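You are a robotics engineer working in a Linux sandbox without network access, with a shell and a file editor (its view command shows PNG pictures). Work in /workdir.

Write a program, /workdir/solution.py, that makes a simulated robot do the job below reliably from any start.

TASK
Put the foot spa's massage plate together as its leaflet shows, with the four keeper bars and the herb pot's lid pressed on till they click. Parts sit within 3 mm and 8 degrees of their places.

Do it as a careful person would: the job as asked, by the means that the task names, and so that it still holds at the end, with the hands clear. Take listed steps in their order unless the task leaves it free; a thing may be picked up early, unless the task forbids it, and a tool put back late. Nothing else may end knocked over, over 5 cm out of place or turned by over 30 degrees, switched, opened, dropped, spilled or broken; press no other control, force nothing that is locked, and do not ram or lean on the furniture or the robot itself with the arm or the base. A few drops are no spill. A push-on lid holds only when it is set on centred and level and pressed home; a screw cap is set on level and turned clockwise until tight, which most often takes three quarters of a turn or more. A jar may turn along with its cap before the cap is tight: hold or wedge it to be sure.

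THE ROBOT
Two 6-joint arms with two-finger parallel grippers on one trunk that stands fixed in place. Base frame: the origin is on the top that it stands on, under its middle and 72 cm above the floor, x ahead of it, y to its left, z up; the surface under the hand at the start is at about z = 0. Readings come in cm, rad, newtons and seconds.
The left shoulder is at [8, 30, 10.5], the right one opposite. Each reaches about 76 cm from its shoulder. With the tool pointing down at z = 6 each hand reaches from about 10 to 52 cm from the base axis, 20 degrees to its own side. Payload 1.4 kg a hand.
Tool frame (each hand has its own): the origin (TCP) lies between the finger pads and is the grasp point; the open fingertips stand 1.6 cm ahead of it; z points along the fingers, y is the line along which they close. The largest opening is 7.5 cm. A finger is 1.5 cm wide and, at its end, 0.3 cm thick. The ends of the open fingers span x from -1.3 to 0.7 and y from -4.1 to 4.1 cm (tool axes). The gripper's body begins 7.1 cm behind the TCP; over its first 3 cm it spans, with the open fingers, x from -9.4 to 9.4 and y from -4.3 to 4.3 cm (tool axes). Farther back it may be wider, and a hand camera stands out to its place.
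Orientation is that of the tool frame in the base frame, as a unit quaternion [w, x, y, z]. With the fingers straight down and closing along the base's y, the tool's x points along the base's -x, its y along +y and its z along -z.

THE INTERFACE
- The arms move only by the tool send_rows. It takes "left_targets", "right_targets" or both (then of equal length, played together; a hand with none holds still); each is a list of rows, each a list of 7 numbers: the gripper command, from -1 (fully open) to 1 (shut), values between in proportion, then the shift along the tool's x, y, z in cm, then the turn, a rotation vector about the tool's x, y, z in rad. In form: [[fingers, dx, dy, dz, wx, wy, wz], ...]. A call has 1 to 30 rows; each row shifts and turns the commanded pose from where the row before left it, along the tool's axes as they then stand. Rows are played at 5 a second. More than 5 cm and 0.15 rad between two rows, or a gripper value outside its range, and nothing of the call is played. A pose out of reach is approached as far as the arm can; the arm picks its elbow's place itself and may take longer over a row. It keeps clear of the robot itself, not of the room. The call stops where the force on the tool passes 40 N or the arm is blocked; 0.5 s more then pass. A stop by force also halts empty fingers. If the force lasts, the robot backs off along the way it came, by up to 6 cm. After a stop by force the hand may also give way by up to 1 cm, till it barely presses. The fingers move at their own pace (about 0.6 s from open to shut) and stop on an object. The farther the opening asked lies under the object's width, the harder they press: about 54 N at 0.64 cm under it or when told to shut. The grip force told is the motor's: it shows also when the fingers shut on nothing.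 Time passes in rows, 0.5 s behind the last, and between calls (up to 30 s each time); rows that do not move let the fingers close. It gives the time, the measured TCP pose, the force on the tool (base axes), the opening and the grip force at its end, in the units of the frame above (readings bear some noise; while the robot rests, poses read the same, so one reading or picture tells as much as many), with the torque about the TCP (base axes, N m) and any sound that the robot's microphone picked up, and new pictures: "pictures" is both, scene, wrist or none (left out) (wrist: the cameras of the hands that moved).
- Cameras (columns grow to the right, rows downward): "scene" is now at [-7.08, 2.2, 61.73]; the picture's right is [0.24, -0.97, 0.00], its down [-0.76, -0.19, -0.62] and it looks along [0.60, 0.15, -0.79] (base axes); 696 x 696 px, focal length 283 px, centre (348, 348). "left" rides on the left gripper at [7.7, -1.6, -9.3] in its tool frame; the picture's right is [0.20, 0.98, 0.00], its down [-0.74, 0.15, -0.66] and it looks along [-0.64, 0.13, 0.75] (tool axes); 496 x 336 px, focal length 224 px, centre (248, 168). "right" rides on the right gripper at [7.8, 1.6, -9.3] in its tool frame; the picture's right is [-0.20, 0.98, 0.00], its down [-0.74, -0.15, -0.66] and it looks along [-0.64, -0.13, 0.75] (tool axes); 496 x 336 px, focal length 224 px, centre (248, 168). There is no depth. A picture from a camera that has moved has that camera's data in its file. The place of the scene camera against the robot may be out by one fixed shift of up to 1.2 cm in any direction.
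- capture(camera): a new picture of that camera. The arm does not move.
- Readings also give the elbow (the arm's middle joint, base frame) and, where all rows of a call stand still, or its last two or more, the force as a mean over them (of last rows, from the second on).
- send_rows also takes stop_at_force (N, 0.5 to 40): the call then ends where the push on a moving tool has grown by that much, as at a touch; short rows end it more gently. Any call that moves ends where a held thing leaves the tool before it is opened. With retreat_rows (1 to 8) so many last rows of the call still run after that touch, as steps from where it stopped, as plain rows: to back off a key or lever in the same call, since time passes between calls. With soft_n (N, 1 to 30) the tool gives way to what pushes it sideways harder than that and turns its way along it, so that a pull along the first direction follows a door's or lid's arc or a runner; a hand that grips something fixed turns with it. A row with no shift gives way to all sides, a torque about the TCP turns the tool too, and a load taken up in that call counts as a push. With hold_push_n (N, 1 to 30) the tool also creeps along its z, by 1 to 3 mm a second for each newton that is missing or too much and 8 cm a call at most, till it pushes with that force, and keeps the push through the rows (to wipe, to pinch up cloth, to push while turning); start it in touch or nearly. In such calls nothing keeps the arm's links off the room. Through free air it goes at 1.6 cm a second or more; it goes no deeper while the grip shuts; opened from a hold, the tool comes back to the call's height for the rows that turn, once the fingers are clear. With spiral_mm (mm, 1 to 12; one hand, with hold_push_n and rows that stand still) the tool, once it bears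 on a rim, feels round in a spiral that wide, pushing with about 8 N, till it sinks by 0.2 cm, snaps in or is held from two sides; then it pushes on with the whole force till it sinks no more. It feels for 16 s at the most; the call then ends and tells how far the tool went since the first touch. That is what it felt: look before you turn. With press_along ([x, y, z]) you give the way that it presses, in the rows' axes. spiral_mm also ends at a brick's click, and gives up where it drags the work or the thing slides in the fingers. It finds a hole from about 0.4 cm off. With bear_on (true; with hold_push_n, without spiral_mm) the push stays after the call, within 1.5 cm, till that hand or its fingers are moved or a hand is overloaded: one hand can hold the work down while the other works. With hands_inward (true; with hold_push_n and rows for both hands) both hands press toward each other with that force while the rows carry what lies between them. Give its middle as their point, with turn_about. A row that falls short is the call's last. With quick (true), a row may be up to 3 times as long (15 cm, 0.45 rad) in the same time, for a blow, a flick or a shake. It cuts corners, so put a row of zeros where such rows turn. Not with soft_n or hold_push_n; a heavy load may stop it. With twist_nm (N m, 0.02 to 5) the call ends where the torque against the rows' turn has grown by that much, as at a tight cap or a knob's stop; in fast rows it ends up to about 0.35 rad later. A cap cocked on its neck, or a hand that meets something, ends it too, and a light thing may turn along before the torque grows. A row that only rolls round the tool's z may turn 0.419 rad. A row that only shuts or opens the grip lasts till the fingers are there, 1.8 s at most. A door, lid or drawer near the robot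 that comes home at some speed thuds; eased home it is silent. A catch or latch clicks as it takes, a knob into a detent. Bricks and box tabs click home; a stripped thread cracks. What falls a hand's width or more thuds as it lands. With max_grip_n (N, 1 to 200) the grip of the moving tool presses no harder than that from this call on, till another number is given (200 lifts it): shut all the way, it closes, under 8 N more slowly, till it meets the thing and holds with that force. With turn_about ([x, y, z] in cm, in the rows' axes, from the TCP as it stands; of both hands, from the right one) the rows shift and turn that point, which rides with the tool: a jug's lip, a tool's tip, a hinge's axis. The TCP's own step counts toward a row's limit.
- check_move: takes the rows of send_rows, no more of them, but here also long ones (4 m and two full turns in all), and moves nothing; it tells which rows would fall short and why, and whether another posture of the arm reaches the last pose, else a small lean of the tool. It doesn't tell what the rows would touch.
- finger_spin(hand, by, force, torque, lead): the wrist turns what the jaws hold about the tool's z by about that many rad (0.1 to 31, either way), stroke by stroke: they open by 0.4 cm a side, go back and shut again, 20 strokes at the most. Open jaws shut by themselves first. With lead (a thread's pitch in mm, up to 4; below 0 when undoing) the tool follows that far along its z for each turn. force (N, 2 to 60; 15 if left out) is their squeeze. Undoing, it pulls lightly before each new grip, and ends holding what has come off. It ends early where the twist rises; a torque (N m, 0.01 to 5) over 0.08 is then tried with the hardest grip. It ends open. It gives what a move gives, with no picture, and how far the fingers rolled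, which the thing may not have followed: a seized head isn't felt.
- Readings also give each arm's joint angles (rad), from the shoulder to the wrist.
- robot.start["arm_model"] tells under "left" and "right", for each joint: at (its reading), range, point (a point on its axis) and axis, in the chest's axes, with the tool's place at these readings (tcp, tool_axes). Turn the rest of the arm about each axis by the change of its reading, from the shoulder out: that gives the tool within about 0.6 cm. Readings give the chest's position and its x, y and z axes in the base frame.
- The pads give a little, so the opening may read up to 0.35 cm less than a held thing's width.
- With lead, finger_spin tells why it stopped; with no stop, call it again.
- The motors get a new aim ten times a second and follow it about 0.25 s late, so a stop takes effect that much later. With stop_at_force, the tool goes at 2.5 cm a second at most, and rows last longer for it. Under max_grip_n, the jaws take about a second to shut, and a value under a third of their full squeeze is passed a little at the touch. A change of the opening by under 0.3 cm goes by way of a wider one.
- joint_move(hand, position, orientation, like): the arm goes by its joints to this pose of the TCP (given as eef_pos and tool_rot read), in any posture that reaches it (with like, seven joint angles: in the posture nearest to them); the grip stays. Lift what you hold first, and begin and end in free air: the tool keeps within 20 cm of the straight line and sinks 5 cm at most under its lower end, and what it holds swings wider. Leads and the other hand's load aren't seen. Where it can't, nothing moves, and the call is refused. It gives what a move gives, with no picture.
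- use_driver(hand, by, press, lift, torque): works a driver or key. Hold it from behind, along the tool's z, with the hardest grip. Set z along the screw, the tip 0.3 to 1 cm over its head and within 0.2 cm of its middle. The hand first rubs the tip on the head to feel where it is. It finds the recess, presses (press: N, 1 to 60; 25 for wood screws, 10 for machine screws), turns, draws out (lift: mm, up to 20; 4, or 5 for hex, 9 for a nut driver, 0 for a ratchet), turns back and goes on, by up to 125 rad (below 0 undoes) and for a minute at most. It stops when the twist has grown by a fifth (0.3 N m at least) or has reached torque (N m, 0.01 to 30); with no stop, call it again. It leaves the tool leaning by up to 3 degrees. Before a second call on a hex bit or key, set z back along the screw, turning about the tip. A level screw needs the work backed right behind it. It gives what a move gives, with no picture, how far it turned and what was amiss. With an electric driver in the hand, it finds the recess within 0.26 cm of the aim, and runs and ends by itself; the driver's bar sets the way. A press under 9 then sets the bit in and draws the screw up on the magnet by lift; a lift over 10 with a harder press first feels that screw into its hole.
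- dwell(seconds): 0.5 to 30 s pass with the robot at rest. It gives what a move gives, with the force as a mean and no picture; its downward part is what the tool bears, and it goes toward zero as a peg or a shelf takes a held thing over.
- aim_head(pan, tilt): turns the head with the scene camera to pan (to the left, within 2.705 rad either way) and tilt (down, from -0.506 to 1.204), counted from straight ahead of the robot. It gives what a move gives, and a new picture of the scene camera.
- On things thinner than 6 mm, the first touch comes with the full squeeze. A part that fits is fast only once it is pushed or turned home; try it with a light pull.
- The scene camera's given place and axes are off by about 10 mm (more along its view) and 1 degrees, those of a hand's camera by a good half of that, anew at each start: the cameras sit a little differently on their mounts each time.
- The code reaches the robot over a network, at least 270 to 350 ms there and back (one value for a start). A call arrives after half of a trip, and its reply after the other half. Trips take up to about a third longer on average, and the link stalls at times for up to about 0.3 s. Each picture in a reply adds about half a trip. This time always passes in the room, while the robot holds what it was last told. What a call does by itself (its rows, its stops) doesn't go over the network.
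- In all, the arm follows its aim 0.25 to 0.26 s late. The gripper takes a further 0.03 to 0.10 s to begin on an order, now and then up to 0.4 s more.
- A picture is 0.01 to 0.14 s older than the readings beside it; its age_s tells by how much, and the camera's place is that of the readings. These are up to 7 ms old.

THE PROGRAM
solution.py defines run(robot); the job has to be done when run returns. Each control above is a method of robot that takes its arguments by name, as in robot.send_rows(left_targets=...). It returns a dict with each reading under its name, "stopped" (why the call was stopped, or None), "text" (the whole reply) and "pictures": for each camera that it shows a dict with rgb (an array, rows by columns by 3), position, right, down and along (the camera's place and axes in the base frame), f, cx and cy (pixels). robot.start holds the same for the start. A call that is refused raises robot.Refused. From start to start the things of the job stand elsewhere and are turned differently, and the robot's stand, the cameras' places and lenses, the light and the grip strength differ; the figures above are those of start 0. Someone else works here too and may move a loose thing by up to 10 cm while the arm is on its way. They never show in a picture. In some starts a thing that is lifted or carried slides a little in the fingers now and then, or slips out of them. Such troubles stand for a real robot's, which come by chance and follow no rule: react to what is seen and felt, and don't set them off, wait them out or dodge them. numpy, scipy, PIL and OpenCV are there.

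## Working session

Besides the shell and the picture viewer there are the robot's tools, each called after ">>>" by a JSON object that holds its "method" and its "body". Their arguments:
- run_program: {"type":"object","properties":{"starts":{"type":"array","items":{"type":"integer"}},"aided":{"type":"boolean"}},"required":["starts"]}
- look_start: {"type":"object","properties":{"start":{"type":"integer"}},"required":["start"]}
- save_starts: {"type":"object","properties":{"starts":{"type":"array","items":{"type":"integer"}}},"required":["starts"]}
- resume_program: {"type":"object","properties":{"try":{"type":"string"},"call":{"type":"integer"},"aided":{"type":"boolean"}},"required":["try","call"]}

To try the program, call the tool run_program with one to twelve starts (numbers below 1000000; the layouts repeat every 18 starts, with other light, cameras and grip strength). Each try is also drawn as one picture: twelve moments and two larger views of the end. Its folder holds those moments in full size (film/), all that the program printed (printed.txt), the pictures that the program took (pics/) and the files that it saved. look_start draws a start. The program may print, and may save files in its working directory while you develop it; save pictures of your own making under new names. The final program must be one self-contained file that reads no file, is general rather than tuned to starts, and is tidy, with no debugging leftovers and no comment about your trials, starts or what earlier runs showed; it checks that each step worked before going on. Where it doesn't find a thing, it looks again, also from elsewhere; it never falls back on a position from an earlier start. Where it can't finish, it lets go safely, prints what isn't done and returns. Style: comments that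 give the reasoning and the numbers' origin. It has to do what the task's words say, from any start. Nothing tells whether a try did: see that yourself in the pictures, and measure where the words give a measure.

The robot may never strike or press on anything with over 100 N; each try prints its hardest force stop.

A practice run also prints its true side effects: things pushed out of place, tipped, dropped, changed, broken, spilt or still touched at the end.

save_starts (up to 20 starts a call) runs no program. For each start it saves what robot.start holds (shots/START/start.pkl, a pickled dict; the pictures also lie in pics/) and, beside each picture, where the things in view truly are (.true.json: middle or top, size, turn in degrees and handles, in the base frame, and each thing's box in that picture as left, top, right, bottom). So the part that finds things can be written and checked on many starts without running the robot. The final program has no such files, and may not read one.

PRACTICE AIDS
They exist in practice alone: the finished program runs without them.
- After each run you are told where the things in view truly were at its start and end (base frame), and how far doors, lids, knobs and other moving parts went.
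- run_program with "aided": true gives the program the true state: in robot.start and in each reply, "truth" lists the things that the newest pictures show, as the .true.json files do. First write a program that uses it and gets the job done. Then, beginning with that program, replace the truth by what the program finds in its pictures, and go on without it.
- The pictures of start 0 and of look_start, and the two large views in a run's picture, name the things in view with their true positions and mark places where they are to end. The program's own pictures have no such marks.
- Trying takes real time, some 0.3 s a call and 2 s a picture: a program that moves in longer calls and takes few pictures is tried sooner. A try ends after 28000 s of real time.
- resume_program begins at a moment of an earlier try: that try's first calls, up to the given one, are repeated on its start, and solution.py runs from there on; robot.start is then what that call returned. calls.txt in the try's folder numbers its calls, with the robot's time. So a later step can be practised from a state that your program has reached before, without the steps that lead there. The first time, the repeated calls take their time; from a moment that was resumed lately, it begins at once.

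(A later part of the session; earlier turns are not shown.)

```bash
cd /workdir && cat src/j_bench.py
```

```text
from i_survey import *
# --------------------------------------------------------------------------------------
# The bench: where everything is known to be, and how pictures tell that.
# --------------------------------------------------------------------------------------


class Part:
    def __init__(self, kind, T):
        self.kind, self.T = kind, T
        self.upright = True              # a bar may lie on its side or on its back; T leaves that out
        self.on_back = False             # known from a try, whatever its holes look like


class Seat:
    def __init__(self, kind, T):
        self.kind, self.T, self.filled = kind, T, False
        self.balks = False               # a part has lain in it that would not click
        self.doubted = False             # something happened near it that may have filled or emptied it


def level_pose(kind, place, yaw):
    """A part at rest, with its long side along that yaw."""
    return yawed(place, yaw + kind.lies * np.pi / 2) @ pose(R=kind.rest)


def screen_of(blocks):
    screen = Shape()
    for T, (a, b, r, h) in blocks:
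        screen.solid(apply(T, list(itertools.product((-a - r, a + r), (-b - r, b + r), (-h, h)))))
    return screen


def in_sight(view, screen, points, margin=0.8):
    """Which points the picture shows past the screen, and steeply enough to tell where they are."""
    view = copy.copy(view)
    view.screens = view.screens + [(screen, inv(view.T), margin)]
    return view.shows(Shape(), inv(view.T), points) & (unit(view.T[:3, 3] - points)[:, 2] > np.cos(63 * DEG))


class Bench:
    def __init__(self, plate):
        self.plate = plate               # all sightings are referred to this pose
        self.seats = [Seat(kind, plate @ pose(p, kind.rest)) for kind, places in STEPS.items() for p in places]
        self.loose = []
        self.ground, self.clutter = moved(plate, GROUND), moved(plate, CLUTTER)
        self.misses = []                 # (kind, place) where a close look found no such part

    def things(self, but=None):
        """The parts as blocks."""
        return [(thing.T, thing.kind.size) for thing in self.loose + self.filled() if thing is not but]

    def blocks(self, but=None):
        return moved(self.plate, FIXTURES + LEAFLET) + ROBOT + self.things(but)

    def filled(self):
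        return [seat for seat in self.seats if seat.filled]

    def free(self, kind):
        return [seat for seat in self.seats if seat.kind is kind and not seat.filled]

    def due(self):
        """The kind of part that the leaflet asks for next, if any."""
        return next((seat.kind for seat in self.seats if not seat.filled), None)

    def missing(self, kind):
        return len(self.free(kind)) - sum(part.kind is kind for part in self.loose)

    def forget(self, part):
        """The part is not where it was thought to be."""
        self.misses.append((part.kind, part.T[:3, 3]))
        self.loose.remove(part)

    def doubt(self, place):
        """Marks the seats near that place for a look, but for those of later steps and those that are locked."""
        locks = [(seat.T, seat.kind.size) for seat in self.filled() if seat.kind.clicks]
        for seat in self.seats:
            if (seat.filled or seat.kind is self.due()) and norm((seat.T[:3, 3] - place)[:2]) < 10:
                seat.doubted = not seat.filled or clearance(seat.T[None], seat.kind.balls, locks)[0] > 0.5

    def on_plate(self, points):
        x, y, _ = np.moveaxis(apply(inv(self.plate), points), -1, 0)
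        return (np.abs(x) < 8.5) & (np.abs(y) < 13)

    def outside(self, points):
        """How far outside the board these points lie."""
        return off_board(*apply(inv(self.plate), points).T[:2])

    def rested(self, kind, T):
        """T raised or lowered till the part just touches the board or the table."""
        points = apply(T, kind.balls[:, :3])
        return shifted(T, EZ * (np.where(self.outside(points) < 0, MAT, 0) - points[:, 2]).max())

    def settled(self, T):
        """A bar at T's place and yaw, leaning on the board's edge as far as brings its middle lowest."""
        leans = yawed(T[:3, 3], yaw_of(T)) @ turns(1, np.arange(-8, 8.1, 0.5) * DEG)[:, None] @ turns(0, np.arange(-30, 31, 3) * DEG)
        leans = leans.reshape(-1, 4, 4)
        underside = np.array(list(itertools.product(np.linspace(-7.4, 7.4, 38), np.linspace(-0.6, 0.6, 7), [-BAR.height], [1])))
        points = (underside @ leans.transpose(0, 2, 1))[..., :3]
        rise = (np.where(self.outside(points).T < 0, MAT, 0) - points[..., 2]).max(axis=1)
        return shifted(leans[rise.argmin()], EZ * rise.min())

    def is_beside(self, part):
        """Whether it is a bar that lies on the table, close to the board."""
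        return part.kind is BAR and part.T[2, 3] < MAT and 0 < self.outside(part.T[:3, 3]) < 2.5

    # ---- From afar.

    def spot(self, view, white, blocks, least=0.27):
        """Adds those of the parts not yet accounted for that the picture shows.

        Parts in the open score 0.4 to 0.9, the edges of other things up to about 0.25, and up to
        0.1 for the rollers' vivid colours.
        """
        tint = tints(from_above(view, 1.6), white)           # 1.6: the height of most parts' middles
        x, y, _ = np.moveaxis(apply(inv(self.plate), TABLE), -1, 0)
        on_plate = (np.abs(x - 0.5) < 10) & (np.abs(y) < 14.5)
        plain = tint["mat"] + tint["wood"] + on_plate * (tint["white"] + tint["grey"])
        tint["white"], tint["grey"] = tint["white"] * ~on_plate, tint["grey"] * ~on_plate
        eye, coarse = view.T[:3, 3], TABLE[2::4, 2::4] + EZ * 1.6
        for kind, looks in LOOKS.items():
            if self.missing(kind) > 0:
                screen = screen_of(moved(self.plate, LEAFLET) + self.things() + blocks)
                seen = in_sight(view, screen, coarse.reshape(-1, 3)).reshape(coarse.shape[:2])
                seen = (np.kron(seen, np.ones((4, 4))) > 0) & (x < TABLE_END)
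                found = blobs(seen * sum(weight * tint[colour] for colour, weight in looks.items()),
                              np.where(seen, plain, 0.6), kind, self.missing(kind) + 2)
                ranked = []
                for score, place, yaw in found:
                    height = self.rested(kind, level_pose(kind, place, yaw))[2, 3]
                    place = eye + (place + EZ * 1.6 - eye) * (eye[2] - height) / (eye[2] - 1.6)
                    score -= 0.17 * sum(k is kind and norm(p - place) < 2.5 for k, p in self.misses)
                    ranked.append((score, Part(kind, level_pose(kind, place, yaw))))
                ranked.sort(key=lambda pair: -pair[0])
                self.loose += [part for score, part in ranked[:self.missing(kind)] if score > least - 0.12 * kind.lies]

    # ---- From close by, with a hand's camera.

    def look(self, arm):
        """A picture whose camera pose is corrected by the plate, where enough of that shows."""
        view = arm.look()
        hand = view.screens
        model, covers = copy.deepcopy(PLATE), [(arm.load.kind, arm.tool @ arm.hold)] if arm.load else []
        for seat in self.filled():
            if seat.kind is BAR:         # a bar that has clicked sits exactly, and stands in for its wall
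                model.add(BAR.shape, inv(self.plate) @ seat.T)
            else:
                covers.append((seat.kind, seat.T))
        view.screens = hand + [(kind.shape, inv(view.T) @ T, 0.25) for kind, T in covers]
        view.fixed = self.fix(arm, view, model)
        if view.fixed and arm.white is None:
            arm.white = white_of(view, self.plate)
        view.screens = hand
        return view

    def fix(self, arm, view, model):
        """Learns the tool's true pose from the plate in the picture; tells whether that worked."""
        tool, doubt = arm.tool, arm.body.doubt(arm.q)
        to_tool = lever(self.plate, tool[:3, 3])
        prior = to_tool.T @ inv(9 * doubt) @ to_tool
        unsure = np.sqrt(np.trace(doubt[3:, 3:])) > 1.5 * DEG
        fit = refine(view, model, self.plate, self.plate, prior, (8, 5, 3, 2, 2))
        if unsure or fit.share < 0.7 and fit.count > 100:
            guesses = [view.T @ pose(EZ * depth, rot(EZ * roll * DEG)) @ inv(view.T) @ self.plate
                       for depth in (-1.5, 0, 1.5) for roll in ((-6, -3, 0, 3, 6) if unsure else (0,))]
            fit = max(fit, locate(view, model, self.plate, prior, guesses, 60 if unsure else 20, 6),
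                      key=lambda fit: fit.share)
        # Right fits bear out 70 to 95 % of the samples, wrong ones about half.
        if fit.share < 0.65 or fit.count < (200 if unsure else 80):
            return False
        true = self.plate @ inv(fit.T) @ tool
        arm.residual = arm.body.learn(arm.q, true, to_tool @ inv(fit.information) @ to_tool.T)
        view.T = arm.tool @ arm.mount
        return True

    def ways_to_lie(self, kind, T):
        """Groups of (pose, doubt of its height, doubt of its tilt) for a part near T, the likeliest first.

        Each group comes with whether it lies on the ground.
        """
        along = T[:3, 2 if kind.lies else 0]
        level = self.rested(kind, level_pose(kind, T[:3, 3], np.arctan2(along[1], along[0])))
        along = level[:3, 2 if kind.lies else 0]
        across = np.cross(EZ, along)

        def leaned(axis, tilt):
            return nudged(level, np.r_[0, 0, 0, axis * tilt * DEG])

        if self.on_plate(T[:3, 3]):
            yield [(T, 0.3, 4)], False
        x, y, _ = apply(inv(self.plate) @ level, kind.balls[:, :3]).T
        outside = off_board(x, y)
        if outside.min() < 0.7 and outside.max() > -0.7:     # a part across the board's edge may lean
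            edge = np.argmax([x.mean() - BOARD_X[1], BOARD_X[0] - x.mean(), y.mean() - BOARD_Y[1], BOARD_Y[0] - y.mean()])
            down = self.plate[:3, :3] @ (EX, -EX, EY, -EY)[edge]
            if kind is BAR:
                leans = [leaned(across * np.sign(along @ down) * pitch - along * np.sign(across @ down) * roll, 1)
                         for pitch, roll in ((4, 0), (7, 0), (4, 12), (3, 24))]
            else:
                leans = [leaned(np.cross(EZ, down), tilt) for tilt in (15, 24, 33)]
            yield [(level, 0.5, 1)] + [(self.rested(kind, lean), 0.5, 8) for lean in leans], True
        else:
            yield [(level, 0.25, 1)], True
        if (beyond(np.abs(x) - 8.5, np.abs(y) - 26.5) < 0).any():     # fallen on the plate or the cradles
            axes = (across,) if kind.lies or kind is BAR else (across, along)
            leans = [level] + [leaned(axis, tilt * (10 if kind is BAR else 22)) for axis in axes for tilt in (-1, 1)]
            yield [(T, 0.3, 4)] + [(shifted(lean, EZ * rise), 1, 12) for lean in leans for rise in (0.7, 2, 3.3)], False
        if kind in (POT, PUMICE):                                     # fallen on its side
            sides = level @ turns(2, np.arange(0, 360, 20) * DEG) @ turns(0, np.pi / 2)
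            yield [(self.rested(kind, side), 0.3, 3) for side in sides], False

    def fit_near(self, view, kind, shape, near):
        """The best fit of a part near that pose, and whether it lies on the ground."""
        # The survey tells a bar's yaw to 3 degrees, a roller's to 12; the lid's holes repeat every 60.
        yaws = range(-30, 30, 10) if kind is LID else (-12, -6, 0, 6, 12) if kind.lies else (0,) if kind.round else (-4, 0, 4)
        fit, on_ground = Fit(near, 0, 0, None), False
        # The plate's own edges can fit an outline; but no part reaches far into its floor or walls,
        # and its core not at all.
        solid = moved(self.plate, GROUND[2:] + FIXTURES[:len(WALLS)])
        body = np.vstack([kind.balls - [0, 0, 0, 0.4], 0.3 * kind.balls])
        for group, low in self.ways_to_lie(kind, near):
            fits = [locate(view, shape, T, spread([1.5, 1.5, height], [tilt, tilt, 40]),
                           [nudged(T, np.r_[0, 0, 0, T[:3, 2] * yaw * DEG if kind is LID else EZ * yaw * DEG]) for yaw in yaws],
                           32, 3) for T, height, tilt in group]
            fits = [fit for fit in fits if clearance(fit.T[None], body, solid)[0] > 0]
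            best = max(fits, key=lambda fit: fit.merit, default=fit)
            # With more freedom an outline always fits a little better, so a clear gain is asked for.
            if best.merit > fit.merit + 0.2 and best.share > fit.share + 0.15:
                fit, on_ground = best, low
            if fit.is_sure:
                break
        if kind is BAR and on_ground:    # so thin a thing shows its distance poorly; how it must rest tells more
            rest = self.settled(fit.T)
            eye = view.T[:3, 3]
            rest = self.settled(shifted(fit.T, (fit.T[:3, 3] - eye) * (rest[2, 3] - fit.T[2, 3]) / (fit.T[2, 3] - eye[2])))
            tight = refine(view, shape, rest, rest, spread([1, 1, 0.03 if view.fixed else 0.08], [1, 0.3, 9], rest[:3, :3]))
            if tight.share > min(fit.share - 0.07, 0.66):
                fit = tight
        return fit, on_ground

    def sight(self, arm, part, view):
        """Fits a loose part near where it is expected; tells whether it is there."""
        kind = part.kind
        if any(seat.kind is kind and self.is_on(seat, part.T) and self.shows_seated(arm, view, seat, part.T)
               for seat in self.seats):
            return True
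        view.screens += [(shape, inv(view.T) @ self.plate, 0.05) for shape in (CRADLES, PLATE)]
        fit, on_ground = self.fit_near(view, kind, kind.shape, part.T)
        # A bar may show no holes, have swung as it rolled, or have been seen only in part.
        for along, yaw in ((0, 0), (-4, 0), (4, 0), (0, -12), (0, 12)):
            for shape in (BAR_ON_SIDE, BAR.shape)[:2 if along or yaw else 1]:
                if kind is BAR and not fit.is_sure:
                    other = self.fit_near(view, kind, shape, part.T @ yawed(EX * along, yaw * DEG))
                    if other[0].merit > fit.merit + 0.1:
                        fit, on_ground = other
        if fit.count < 30 or not self.is_real(arm, view, kind, fit):
            return False
        # What a part on the ground seems to lack or exceed in height is the arm's error.
        drop = self.rested(kind, fit.T)[2, 3] - fit.T[2, 3]
        drop *= on_ground and abs(drop) < 0.5 and kind.round and not kind.lies and not view.fixed
        part.T = shifted(fit.T, EZ * drop)
        arm.residual[2] += drop
        part.upright = kind is not BAR or self.shows_top(view, fit.T) and not part.on_back
        return True

    def is_real(self, arm, view, kind, fit):
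        """Rims, folds and walls can fit an outline; so the more ground shows inside it, the better the fit must be."""
        points = apply(fit.T, 0.6 * kind.balls[:, :3])
        points = points[view.shows(Shape(), inv(view.T), points)]
        if len(points) < len(kind.balls) / 6:
            return False
        tint = tints(sample(view.rgb, view.pixels(apply(inv(view.T), points)))[:, None].clip(0), arm.white)
        ground = sum(tint[name] for name in tint if name in ("mat", "wood") or "cloth" in name)[:, 0]
        empty_seat = tint["green" if kind is LID else "white"][:, 0] * self.on_plate(points)
        return fit.share > 0.6 + 0.4 * ground.mean() + 0.8 * empty_seat.mean()

    @staticmethod
    def shows_top(view, T):
        """Whether the face that a bar turns up has holes, and not the countersunk ones of its back."""
        M, holes = inv(view.T) @ T, BAR.shape.spots[:, :3]
        holes = holes[view.shows(BAR.shape, M, holes)]
        if not len(holes):
            return True
        points = apply(M, holes)
        found, depth = find_spots(view.rgb, view.pixels(points), 0.85 * view.f * 0.28 / points[:, 2], 2)
        # A plain hole's rim has a radius of 0.28, a countersunk one's of 0.39.
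        angles = np.arange(24) * np.pi / 12
        rings = np.multiply.outer((0.24, 0.32, 0.36, 0.44), np.c_[np.cos(angles), np.sin(angles), 0 * angles])
        for hole, shift in zip(holes[depth > 0.12], (found - view.pixels(points))[depth > 0.12]):
            log = np.log(sample(view.rgb, view.pixels(apply(M, hole + rings)) + shift).mean(axis=2) + 10)
            if np.abs(log[3] - log[2]).mean() > 0.75 * np.abs(log[1] - log[0]).mean():
                return False
        return depth.max() > 0.07

    @staticmethod
    def find_in_hand(arm, view, first_hold):
        """Updates the held part's pose in the hand, where it may have slid or swung; tells if it was seen."""
        tool, shape = arm.tool, arm.load.kind.shape
        expected, axes = tool @ arm.hold, tool[:3, :3]
        fit = locate(view, shape, expected, spread([0.2, 0.06, 0.15], [2, 3, 2], axes), [expected], 6, 2)
        # The picture tells depth poorly, so a slide is assumed only where a swing about the pinch won't do.
        pinch = tool @ pose(EZ * 1.2)
        for hold, slack, depths in ((arm.hold, [0.12, 0.06, 0.12], [0]), (first_hold, [1, 0.06, 0.6], [-0.4, 0.2, 0.8])):
            if fit.share < 0.9:
                T = tool @ hold
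                guesses = [pinch @ pose(EZ * depth, rot(EY * pitch * DEG)) @ inv(pinch) @ T
                           for depth in depths for pitch in range(-32, 33, 8)]
                to_pinch = lever(T, pinch[:3, 3])
                other = locate(view, shape, T, to_pinch.T @ spread(slack, [2, 20, 2], axes) @ to_pinch,
                               guesses, 6 + 8 * len(depths), 8)
                if other.merit > fit.merit + 0.2:
                    fit = other
        if fit.share > 0.5:
            arm.hold = inv(tool) @ fit.T
        return fit.share > 0.5

    @staticmethod
    def is_on(seat, T):
        """Within the task's 3 mm and 8 degrees; one camera tells depth, here mostly height, less well."""
        miss = twist_between(seat.kind.like(seat.T, T), T)
        turn = np.cross(miss[3:], T[:3, 0]) if seat.kind is BAR else miss[3:]
        return norm(miss[:3] * [1, 1, 0.7]) < 0.3 and norm(turn) < 5.5 * DEG

    def shows_seated(self, arm, view, seat, T):
        """Whether the picture shows a part in the seat, turned about as T is."""
        view, T = copy.copy(view), seat.kind.like(seat.T, T)
        view.screens = view.screens + [(PLATE, inv(view.T) @ self.plate, 0)]
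        fit = locate(view, seat.kind.shape, T, spread(0.4, 5), [T], 8, 2)
        return self.is_real(arm, view, seat.kind, fit) and self.is_on(seat, fit.T)

    # ---- Free places.

    def stages(self, part):
        """Poses on the free mat before the plate in which to put a part down for a better grip."""
        kind = part.kind
        return self.free_places(part, (-19, -17, -14.5), range(0, 360 if kind is BAR else 180 if kind.lies else 1, 30))

    def brinks(self, part):
        """Poses in which a bar stands tipped on the mat with one end out over the board's near edge."""
        level = self.free_places(part, [BOARD_X[0] + 3.2], (-20, 0, 20, 160, 180, 200))
        return np.array([self.rested(BAR, T @ turns(0, tip)) for T in level for tip in (-ROLL, ROLL)])

    def free_places(self, part, xs, yaws):
        kind = part.kind
        poses = np.array([self.plate @ level_pose(kind, (x, y, kind.height), yaw * DEG)
                          for x in xs for y in range(-24, 25, 4) for yaw in yaws])
        gap = clearance(poses, kind.balls, self.blocks(part) + self.ground[2:])
        return poses[gap >= min(1.2, gap.max())]
```

```bash
cd /workdir && sed -n 1,290p src/k_job.py
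```

```text
from j_bench import *
# --------------------------------------------------------------------------------------
# The job.
# --------------------------------------------------------------------------------------

DETOUR = 8                           # the cost of putting a part down and gripping it anew
PATIENCE = 14                        # troubles in a row after which the job is given up
PLACES = TABLE[4::8, 4::8].reshape(-1, 3) + EZ * 1.6     # a coarse grid of where a part may lie


class Job:
    def __init__(self, robot):
        self.robot = robot
        self.arms = [Arm(robot, side) for side in ("left", "right")]
        self.busy = None                 # the arm that is over the table
        self.bench = self.scene = self.white = None
        self.hidden = None               # which of the PLACES the last survey could not see

    # ---- Getting about.

    def make_way(self, arm):
        """Only one arm works at a time; the other one waits beside the table."""
        if self.busy not in (None, arm):
            self.go(self.busy, self.busy.park)
        self.busy = arm

    def go(self, arm, T):
        self.make_way(arm)
        arm.travel(T, self.bench.ground + self.bench.blocks(), self.bench.clutter)

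    def viewpoint(self, arm, target, roll, distance):
        """Takes the hand to where it points at the target, rolled by about that much, if it can."""
        poses = np.array([arm.leaning(target, pitch * DEG, (roll + more) * DEG) @ pose(-EZ * distance)
                          for pitch in range(-20, 50, 8) for more in (0, -20, 20)])
        cost = awkwardness(arm, poses, [OPEN], self.bench.clutter, self.bench.blocks())
        if np.isfinite(cost.min()):
            arm.opening = OPEN
            self.go(arm, poses[cost.argmin()])
        return np.isfinite(cost.min())

    # ---- Finding things.

    def begin(self):
        """Swings both arms aside and finds the plate; the head looks again from other angles if need be."""
        rows = {}
        for arm in self.arms:
            rows.update(arm.rows(list(arm.body.forward(np.linspace(arm.q, arm.body.inverse(arm.park), 21)))[1:]))
        reply = self.robot.send_rows(**rows)
        for arm in self.arms:
            arm.read(reply)
            arm.aim = arm.reading if reply["stopped"] or "out of reach" in reply["text"] else arm.park
        for pan, tilt in ((0, 1), (0.3, 0.9), (-0.3, 0.9), (0, 0.7), (0, 1.2)):
            view = View(self.robot.aim_head(pan=pan, tilt=tilt)["pictures"]["scene"])
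            plate = find_plate(view)
            if plate is not None:
                self.bench, self.scene, self.white = Bench(plate), view.T, white_of(view, plate)
                return
        raise Trouble("the massage plate was not found")

    def survey(self):
        """Finds all loose parts anew with the scene camera."""
        self.make_way(None)
        blocks = list(FEET)
        for arm in self.arms:
            joints = [arm.body.base[:3, 3] * [1, 1, 0], *arm.body.joints(arm.q)]
            blocks += [(pose((a + b) / 2, turn_between(EZ, b - a)), (half, half, 0, norm(b - a) / 2 + 1))
                       for a, b, half in zip(joints, joints[1:], (3, 1.8, 3, 3))]
        view = View(self.robot.capture(camera="scene")["pictures"]["scene"], self.scene)
        self.bench.loose = []
        self.bench.spot(view, self.white, blocks)
        self.hidden = ~in_sight(view, screen_of(blocks), PLACES, 2.5)

    def calibrate(self, arm):
        """Looks at the plate with the wrist in different postures, which shows the joints' errors."""
        for roll, y in ((0, 0), (65, 5), (-65, -5), (30, -3), (-30, 3), (0, 0)):
            if len(arm.body.sightings) < 3 and self.viewpoint(arm, apply(self.bench.plate, (0, y, WALL)), roll, 10):
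                self.bench.look(arm)
        if len(arm.body.sightings) < 2:
            raise Trouble(f"the {arm.side} camera does not find the plate")

    def lookouts(self, arm):
        """Tool poses high over the table, each with the PLACES that the hand's camera sees from there."""
        bench, view = self.bench, arm.view(self.robot.start["pictures"][arm.side], OPEN)
        foot, screen = arm.body.base[:3, 3] * [1, 1, 0], screen_of(bench.blocks())
        poses = np.array([arm.leaning(foot + rot(EZ * bearing * DEG) @ (reach, 0, 19), pitch * DEG, roll * DEG)
                          for reach in (16, 25, 34, 43) for bearing in range(-100, 101, 25)
                          for pitch in (-30, -5, 20) for roll in (-70, 0, 70)])
        for T in poses[awkwardness(arm, poses, [OPEN], bench.clutter, bench.blocks()) < 7]:
            view.T = T @ arm.mount
            yield arm, T, in_sight(view, screen, PLACES, 1.5)

    def search(self, kind):
        """Looks for a part with the hands' cameras, first where the scene camera could not see."""
        bench = self.bench
        lookouts = [lookout for arm in self.arms for lookout in self.lookouts(arm)]
        reach = np.min([norm((PLACES - arm.body.base[:3, 3])[:, :2], axis=1) for arm in self.arms], axis=0)
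        chance = np.where(self.hidden, 1, 0.05) * (reach < 66)
        for _ in range(10):
            arm, T, seen = max(lookouts, key=lambda lookout: chance[lookout[2]].sum())
            chance[seen] *= 0.2
            self.calibrate(arm)
            arm.opening = OPEN
            if arm.is_allowed(T, T, bench.ground + bench.blocks(), bench.clutter):
                self.go(arm, T)
                bench.spot(bench.look(arm), arm.white, ROBOT, 0.35)
            if any(part.kind is kind for part in bench.loose):
                return
        bench.misses = [(other, place) for other, place in bench.misses if other is not kind]
        raise Trouble(f"no {kind.name} was found")

    # ---- Planning.

    def putting(self, arm, kind, grips, but=None):
        """For each grip, the cost of bringing a part so held to each free seat."""
        bench = self.bench
        costs = np.array([best_grips(arm, kind, seat.T, grips, LEAVE_GAP, bench.ground, bench.blocks(but))[0]
                          for seat in bench.free(kind)])
        along = grips[:, 0] @ np.r_[TIPS, 1]
        # Held beyond its holes, a bar would tip as it is pressed on.  Held at the hole on the
        # camera's side, it hides the other one behind the fingers.
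        return np.where(np.abs(along) > 3.5, np.inf, costs + 3 * (along * grips[:, 0, 0] > 1))

    def onward(self, part):
        """For each arm and grip, the least cost of seating or rolling the part; and the most that is worth paying."""
        bench, kind = self.bench, part.kind
        if part.upright:
            costs = {arm: self.putting(arm, kind, kind.grips, part).min(axis=0) for arm in self.arms}
        else:
            poses = bench.brinks(part)[:, None] @ kind.grips
            costs = {arm: awkwardness(arm, poses, [kind.width + ROLL_GAP], bench.ground, bench.blocks(part)).min(axis=0)
                     for arm in self.arms}
        best = min(cost.min() for cost in costs.values())
        if not np.isfinite(best):
            raise Trouble(f"no hand can go on with the {kind.name}")
        return costs, best + DETOUR

    def plan(self, part, arms, near=None):
        """The best (cost, arm, tool pose, gap of the fingers) for taking the part, with an eye to what follows."""
        bench, kind = self.bench, part.kind
        onward, limit = self.onward(part)
        # Each way is: its extra cost, the part's pose as the fingers take it, their gap, and the ground.
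        ways = [(0, part.T, TAKE_GAP, bench.ground), (4, part.T, LEAVE_GAP, bench.ground)]
        if kind is BAR:                  # fingers that come down on a bar aslant turn it square as they shut
            ways += [(3, part.T @ turns(0, lean * DEG), TAKE_GAP, bench.ground) for lean in (-22, 22)]
        if bench.is_beside(part):        # close along the board, it can be had with one finger down on the mat
            ways.append((DETOUR, part.T, TAKE_GAP, bench.ground[:1]))
        best = (np.inf, None, None, None)
        for (extra, T, gap, ground), arm in itertools.product(ways, arms):
            later = extra + 0.8 * kind.shallowness + (arm is not self.busy) + np.minimum(onward[arm], limit)
            if later.min() < best[0]:
                cost, poses = best_grips(arm, kind, T, kind.grips, gap, ground, bench.blocks(part), near)
                if (cost + later).min() < best[0]:
                    best = ((cost + later).min(), arm, poses[(cost + later).argmin()], gap)
        return best

    def allowed_plan(self, part, arms, near=None):
        """The best arm and tool pose that the robot's guard lets pass; the arm's opening is set for it."""
        bench = self.bench
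        for _ in range(12):
            _, arm, T, gap = self.plan(part, arms, near)
            if arm is None:
                break
            self.make_way(arm)
            arm.opening = part.kind.width + gap
            if arm.is_allowed(shifted(T, way_out(T) * STANDOFF), T, bench.ground + bench.blocks(), bench.clutter):
                return arm, T
            arm.failures.append(T)
        return None, None

    # ---- Handling.

    def approach(self, part):
        """Brings a hand over the part and finds it exactly; gives the arm and the pose for gripping.

        Gives None where there is no grip, or where several have failed.
        """
        failures = np.array([T for arm in self.arms for T in arm.failures]).reshape(-1, 4, 4)
        if len(failures) and (clearance(failures, np.zeros((1, 4)), [(part.T, part.kind.size)]) < 2).sum() > 3:
            return None, None
        arm, T = self.allowed_plan(part, self.arms)
        for _ in range(5):
            if arm is None:
                break
            if len(arm.body.sightings) < 2:
                self.calibrate(arm)
                arm, T = self.allowed_plan(part, self.arms)
                continue
            arm.opening = OPEN
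            self.go(arm, shifted(T, way_out(T) * STANDOFF))
            if not self.bench.sight(arm, part, self.bench.look(arm)):
                self.bench.forget(part)
                arm.failures.append(T)
                raise Trouble(f"the {part.kind.name} is not where it was seen")
            before, looked = T, arm
            arm, T = self.allowed_plan(part, [arm], arm.tool)
            if arm is None:
                arm, T = self.allowed_plan(part, self.arms)
            # The look holds good only for about the same posture of the arm.
            if arm is looked and norm(twist_between(before, T) / np.repeat([4, 0.6], 3)) < 1:
                return arm, T
        return None, None

    def take(self, arm, part, T):
        bench, kind, out = self.bench, part.kind, way_out(T)
        arm.failures.append(T)           # till it has proved good
        arm.settle(shifted(T, out * 2 * kind.height), 0.15)
        arm.glide((shifted(T, -0.05 * EZ), 0.3))
        if clearance(T[None], arm.balls(), bench.ground)[0] < 0:
            # The finger on the mat slides off its edge, drops in behind the bar and pushes that clear.
            away = max(T[:3, 1], -T[:3, 1], key=lambda way: bench.outside(T[:3, 3] + way))
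            T = shifted(T, 1.6 * away * [1, 1, 0])
            arm.glide((T, 0.15))
        arm.sink(T)
        if arm.tool[2, 3] - T[2, 3] > 0.4:
            raise Trouble(f"the fingers met something beside the {kind.name}")
        arm.set_fingers(0)
        if abs(arm.width - kind.width) > 0.4:
            bench.forget(part)
            raise Trouble(f"the fingers missed the {kind.name}")
        arm.failures.pop()
        bench.loose.remove(part)
        # The shut fingers centre the part and square it to their faces.
        hold = inv(arm.tool) @ part.T
        axis = hold[:3, 2 if kind.round else 0]
        square = turn_between(axis, axis * [1, 0, 1])
        if kind is BAR:
            side = square @ hold[:3, 1]
            square = turn_between(side, EY * np.sign(side[1])) @ square
        arm.load, arm.hold = part, pose(hold[:3, 3] * [1, 0, 1], square @ hold[:3, :3])
        arm.glide((shifted(T, EZ * 2), 0.5), (shifted(T, EZ * STANDOFF), 1.3))

    def present(self, arm, seat, first_hold):
        """Lines the held part up just above its seat; gives the tool's pose for the seat, or None."""
        bench, kind = self.bench, seat.kind
        hover = EZ * (kind.entry + 0.5)
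        planned, low = None, False
        for _ in range(7):
            # A part that has shifted much in the fingers calls for another posture, and another look.
            if planned is None or norm(twist_between(planned, arm.hold) / np.repeat([0.5, 0.12], 3)) > 1:
                cost, (T,) = best_grips(arm, kind, seat.T, inv(arm.hold)[None], LEAVE_GAP, bench.ground, bench.blocks())
                if not np.isfinite(cost[0]):
                    return None
                self.go(arm, shifted(T, hover + 1.7 * EZ))
                planned, low = arm.hold, False
            else:
                arm.settle(shifted(T, hover), 0.1)
                low = True
            view, before = bench.look(arm), arm.hold
            if not bench.find_in_hand(arm, view, first_hold):
                return None
            T = kind.like(seat.T, arm.tool @ arm.hold) @ inv(arm.hold)
            if low and norm(twist_between(before, arm.hold) / np.repeat([0.2, 0.05], 3)) < 1:
                if not arm.is_at(shifted(T, hover), 0.06):
                    arm.settle(shifted(T, hover), 0.06)
                return T
        return None

    @staticmethod
    def lower(arm, kind, T):
        """Lowers the held part into its seat; tells whether it got there, and clicked if it should.

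        The arm is soft, about 14 N for each cm that its aim lies too deep, so the aim sets the push:
        4 N for a part that just drops in, and up to 22 N for one that has to click.
        """
        snaps = arm.snaps
        depths = (0.3, 0.6, 0.9, 1.2, 1.6) if kind.clicks else (0.25, 0.55)
        for level in [kind.entry - 0.9] * (kind.entry > 1.5) + [-depth for depth in depths]:
            arm.glide((shifted(T, EZ * level), 0.25))
            height = arm.tool[2, 3] - T[2, 3]
            if arm.snaps > snaps or not kind.clicks and level < 0 and height < 0.25:
                return True
            if height > max(level, 0) + 0.55 and not -0.5 < level < 0:
                break
        return False

    def let_go(self, arm):
        """Eases the push, opens the fingers and draws them out; gives the part's pose."""
        T, kind = arm.tool, arm.load.kind
        arm.load = None
        arm.glide((T, 0.3))
        arm.set_fingers(arm.width + LEAVE_GAP + 0.1)
        arm.glide((shifted(T, way_out(T) * (kind.height + 1.2)), 0.5), (shifted(T, way_out(T) * STANDOFF), 1))
        arm.opening = OPEN
        return T @ arm.hold

    def seat(self, arm):
        """Puts the held part in a free seat; tells whether it has let go of it there."""
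        bench, part, first_hold = self.bench, arm.load, arm.hold
        kind = part.kind
        cost = self.putting(arm, kind, inv(arm.hold)[None])[:, 0]
```

```bash
cd /workdir && sed -n 290,560p src/k_job.py
```

```text
        cost = self.putting(arm, kind, inv(arm.hold)[None])[:, 0]
        if cost.min() > self.onward(part)[1] + 2:
            return False
        seat, silent = bench.free(kind)[cost.argmin()], 0
        for _ in range(3):
            T = self.present(arm, seat, first_hold)
            if T is None:
                break
            home, down = self.lower(arm, kind, T), arm.tool[2, 3] - T[2, 3] < 0.15
            # A lid that is down but has not clicked will lie level once it is free, and is pressed then.
            if home or down and kind is LID:
                part.T, seat.balks = self.let_go(arm), False
                seat.filled = kind.clicks or bench.shows_seated(arm, bench.look(arm), seat, part.T)
                if not seat.filled:
                    bench.loose.append(part)
                return True
            silent += down
            print(f"the {kind.name} did not go in; lifting it for another try")
            arm.failures.append(T)
            arm.glide((shifted(T, EZ * (kind.entry + 2.2)), 0.5))
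        if kind is BAR and silent == 3:  # on its back it goes over the pegs, but cannot click
            part.upright, part.on_back = False, True
        bench.doubt(seat.T[:3, 3])
        return False

    def put(self, arm, T, rest):
        """Brings the held part down on the mat, where it will come to rest in that pose."""
        self.go(arm, shifted(T, 3 * EZ))
        self.bench.look(arm)
        arm.settle(shifted(T, 0.8 * EZ), 0.3)
        arm.glide((shifted(T, -0.2 * EZ), 0.25))
        arm.load.T = rest
        self.bench.loose.append(arm.load)

    def roll(self, arm):
        """Lays the held bar on its next face; tells whether the grip allows that.

        The gripped end stands out over the board's edge, which leaves room for the lower finger.
        """
        bench, part = self.bench, arm.load
        brinks = bench.brinks(part)
        cost = awkwardness(arm, brinks @ inv(arm.hold), [BAR.width + ROLL_GAP], bench.ground, bench.blocks())
        if not np.isfinite(cost.min()):
            return False
        brink = brinks[cost.argmin()]
        self.put(arm, brink @ inv(arm.hold), bench.settled(brink))
        arm.load, part.upright, part.on_back = None, True, False
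        arm.set_fingers(BAR.width + ROLL_GAP)
        # Drawn out upward, the lower finger would tip the bar back.
        T = shifted(arm.tool, -2 * unit(arm.tool[:3, 2] * [1, 1, 0]))
        arm.glide((T, 0.4), (shifted(T, way_out(T) * STANDOFF), 1))
        return True

    def set_down(self, arm):
        """Puts the held part on the mat where it can best be taken again."""
        bench, part = self.bench, arm.load
        kind, blocks = part.kind, bench.blocks()
        stages = bench.stages(part)
        # A part that sits too askew in the fingers is put down leaning, and drops level.
        for pitch in (0, -14, 14, -28, 28):
            poses = stages[:, None] @ kind.spins[:None if kind.round else 1] @ inv(turns(1, pitch * DEG) @ arm.hold)
            heights = (poses @ arm.hold)[..., 2, :]
            poses[..., 2, 3] += MAT - heights[..., 3] - (heights[..., :3] @ kind.balls[:, :3].T).min(axis=-1)
            cost = awkwardness(arm, poses, [kind.width + LEAVE_GAP], bench.ground, blocks)
            if np.isfinite(cost.min()):
                break
        else:
            raise Trouble(f"there is no place to put the {kind.name} down")
        poses, cost = poses[np.arange(len(cost)), cost.argmin(axis=1)], cost.min(axis=1)
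        onward = self.onward(part)[0]
        choice = [i for i in np.argsort(cost)[:40:2] if np.isfinite(cost[i])]
        later = [min((best_grips(other, kind, stages[i], kind.grips, TAKE_GAP, bench.ground, blocks)[0]
                      + onward[other]).min() for other in self.arms) for i in choice]
        best = choice[np.argmin(cost[choice] + np.minimum(later, 99))]
        self.put(arm, poses[best], stages[best])
        self.let_go(arm)

    def hover(self, part, but):
        """Looks at a part from above; gives the arm, and the pose in which its shut fingertips would
        touch the part's top where that was expected.  Gives None if it is not seen from two sides."""
        bench = self.bench
        poses = shifted(FINGERTIP, part.T[:3, 3] + EZ * part.kind.height)
        for _ in range(2):
            costs = {arm: awkwardness(arm, poses, [0], bench.ground, bench.blocks(but)) for arm in self.arms}
            arm = min(costs, key=lambda arm: costs[arm].min() + (arm is not self.busy))
            if np.isfinite(costs[arm].min()):
                T = poses[costs[arm].argmin()]
                self.calibrate(arm)
                arm.opening = OPEN
                self.go(arm, shifted(T, STANDOFF * EZ))
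                if bench.sight(arm, part, bench.look(arm)):
                    return arm, T
                poses = poses[poses[:, :3, 1] @ T[:3, 1] < np.cos(40 * DEG)]
        return None, None

    def inspect(self, seat):
        """Finds out from close by whether a seat holds its part; if so, gives what `hover` gives."""
        bench, part = self.bench, Part(seat.kind, seat.T)
        arm, T = self.hover(part, seat)
        # A part that has yet to click may stand a little high and aslant.
        there = norm(part.T[:2, 3] - seat.T[:2, 3]) < 0.4 if seat.kind.clicks else bench.is_on(seat, part.T)
        seat.doubted, seat.filled = False, bool(arm and there and not seat.balks)
        if arm:
            bench.loose = [other for other in bench.loose
                           if other.kind is not part.kind or norm((other.T - part.T)[:2, 3]) > 2.5]
            if not seat.filled:
                bench.loose.append(part)
        return (arm, T) if seat.filled else (None, None)

    def press(self, seat):
        """Presses on a seated part with the shut fingertips, if it is still there."""
        arm, T = self.inspect(seat)
        if arm:
            arm.set_fingers(0)
            arm.settle(shifted(T, EZ), 0.1)
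            self.lower(arm, seat.kind, T)
            arm.glide((shifted(T, STANDOFF * EZ), 0.7))

    def drag(self, part):
        """Draws a part that cannot be gripped toward the open, by pressing on its top with about 7 N."""
        bench, kind, expected = self.bench, part.kind, part.T
        arm, T = self.hover(part, part)
        if arm is None:
            bench.forget(part)
            raise Trouble(f"no hand can get at the {kind.name}")
        T = shifted(T, part.T[:3, 3] - expected[:3, 3])
        along = part.T[:3, 2 if kind.lies else 0]
        steps = 2.5 * turns(2, np.arctan2(along[1], along[0]) + np.arange(8) * np.pi / 4)[:, :3, 0]
        step = max(steps, key=lambda step: clearance(shifted([part.T] * 4, np.outer((0.2, 0.4, 0.7, 1), step)),
                                                     kind.balls, bench.blocks(part)).sum())
        arm.set_fingers(0)
        arm.settle(shifted(T, EZ), 0.2)
        arm.glide((shifted(T, -0.5 * EZ), 0.25), (shifted(T, step - 0.5 * EZ), 0.25), (shifted(T, step + STANDOFF * EZ), 0.7))
        part.T = shifted(part.T, 0.7 * step)     # it slides all the way, or rolls half of it
        for arm in self.arms:
            arm.failures = []

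    # ---- The whole.

    def unclicked(self):
        """How many of the seated parts that clicked have been heard to come off again."""
        return sum(seat.kind.clicks for seat in self.bench.filled()) - sum(arm.snaps - arm.pops for arm in self.arms)

    def secure(self):
        """Presses the parts that should have clicked, the nearest to the hand first, till all have."""
        place = (self.busy or self.arms[0]).tool[:3, 3]
        seats = sorted((seat for seat in self.bench.filled() if seat.kind.clicks), key=lambda seat: norm(seat.T[:3, 3] - place))
        for seat in seats:
            if self.unclicked() > 0:
                self.press(seat)
        if self.unclicked() > 0:         # the likeliest one is to be taken off and put on anew
            seats[0].filled, seats[0].balks = False, True
            self.bench.loose.append(Part(seats[0].kind, seats[0].T))

    def fit_one(self, kind):
        """Takes one part of this kind a step further: into its seat, or to a better place."""
        bench = self.bench
        if not any(part.kind is kind for part in bench.loose):
            self.search(kind)
        parts = [part for part in bench.loose if part.kind is kind]
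        # Where none of them can be gripped, another part that lies in the way is moved.
        parts += [other for other in bench.loose if other.kind is not kind
                  and clearance(other.T[None], other.kind.balls, [(part.T, kind.size) for part in parts])[0] < 1.5]
        parts = [part for part in bench.loose if bench.on_plate(part.T[:3, 3])] or parts     # so is all on the plate
        part = min(parts, key=lambda part: self.plan(part, self.arms)[0] + 99 * (part.kind is not kind))
        arm, T = self.approach(part)
        if arm is None:
            return self.drag(part)
        for seat in bench.seats:         # it may have fallen into its seat
            if seat.kind is part.kind and not seat.balks and bench.is_on(seat, part.T):
                seat.filled = True
                bench.loose.remove(part)
                return
        self.take(arm, part, T)
        if part.kind is not kind or not (self.seat(arm) if part.upright else self.roll(arm)):
            self.set_down(arm)

    def recover(self):
        """Frees the hand, and finds out anew where everything lies."""
        arm, bench = self.busy, self.bench
        known = list(bench.loose)
        if arm:
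            bench.doubt(arm.tool[:3, 3])
            if arm.load and arm.width < arm.load.kind.width - 0.5:
                fallen, arm.load = arm.load, None
                known.append(Part(fallen.kind, bench.rested(fallen.kind, arm.tool @ arm.hold)))
            if not arm.load:
                arm.set_fingers(arm.width + LEAVE_GAP)
            arm.glide((shifted(arm.tool, EZ * np.clip(9 - arm.tool[2, 3], 1, STANDOFF)), 0.6))
            if arm.load:
                self.set_down(arm)
        self.survey()
        # Pale parts do not stand out on the plate: they are looked for where they were last.
        for part in known:
            if bench.missing(part.kind) > 0 and all(norm(part.T[:3, 3] - other.T[:3, 3]) > 2.5 for other in bench.loose):
                bench.loose.append(part)

    def step(self):
        """Does what is due next; tells whether there was anything."""
        bench = self.bench
        if any(seat.doubted for seat in bench.seats):
            for seat in bench.seats:
                if seat.doubted:
                    self.inspect(seat)
        elif self.unclicked() > 0:
            self.secure()
        elif bench.due():
            self.fit_one(bench.due())
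        else:
            return False
        return True

    def work(self):
        self.begin()
        self.survey()
        upset, most, idle = False, 0, 0
        while idle < PATIENCE:
            try:
                if upset:
                    self.recover()
                    upset = False
                elif self.step():
                    idle += 0.5
                else:
                    return
            except (Trouble, self.robot.Refused) as trouble:
                print("trouble:", trouble)
                upset, idle = True, idle + 1
            if len(self.bench.filled()) > most:
                most, idle = len(self.bench.filled()), 0
                for arm in self.arms:
                    arm.failures = []

    def finish(self):
        """Leaves nothing in the fingers and the hands clear of everything."""
        arm = self.busy
        if arm and arm.load:
            # Straight down, till the part rests on whatever lies below.
            T = self.bench.rested(arm.load.kind, arm.tool @ arm.hold) @ inv(arm.hold)
            try:
                arm.play(arm.line((T, 0.3)), stop_at_force=12)
            except Trouble:
                pass
            self.let_go(arm)
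        self.make_way(None)

    def report(self):
        if not self.bench:
            print("not done: nothing was fitted")
            return
        left = [f"{len(self.bench.free(kind))} x {kind.name}" for kind in STEPS if self.bench.free(kind)]
        left += ["pressing home a part that came loose"] * (self.unclicked() > 0)
        print("not done: " + ", ".join(left) if left else "done: all parts are in place, and the bars and the lid clicked")


def run(robot):
    job = Job(robot)
    for stage in (job.work, job.finish):
        try:
            stage()
        except (Trouble, robot.Refused) as trouble:
            print("trouble:", trouble)
    job.report()
```

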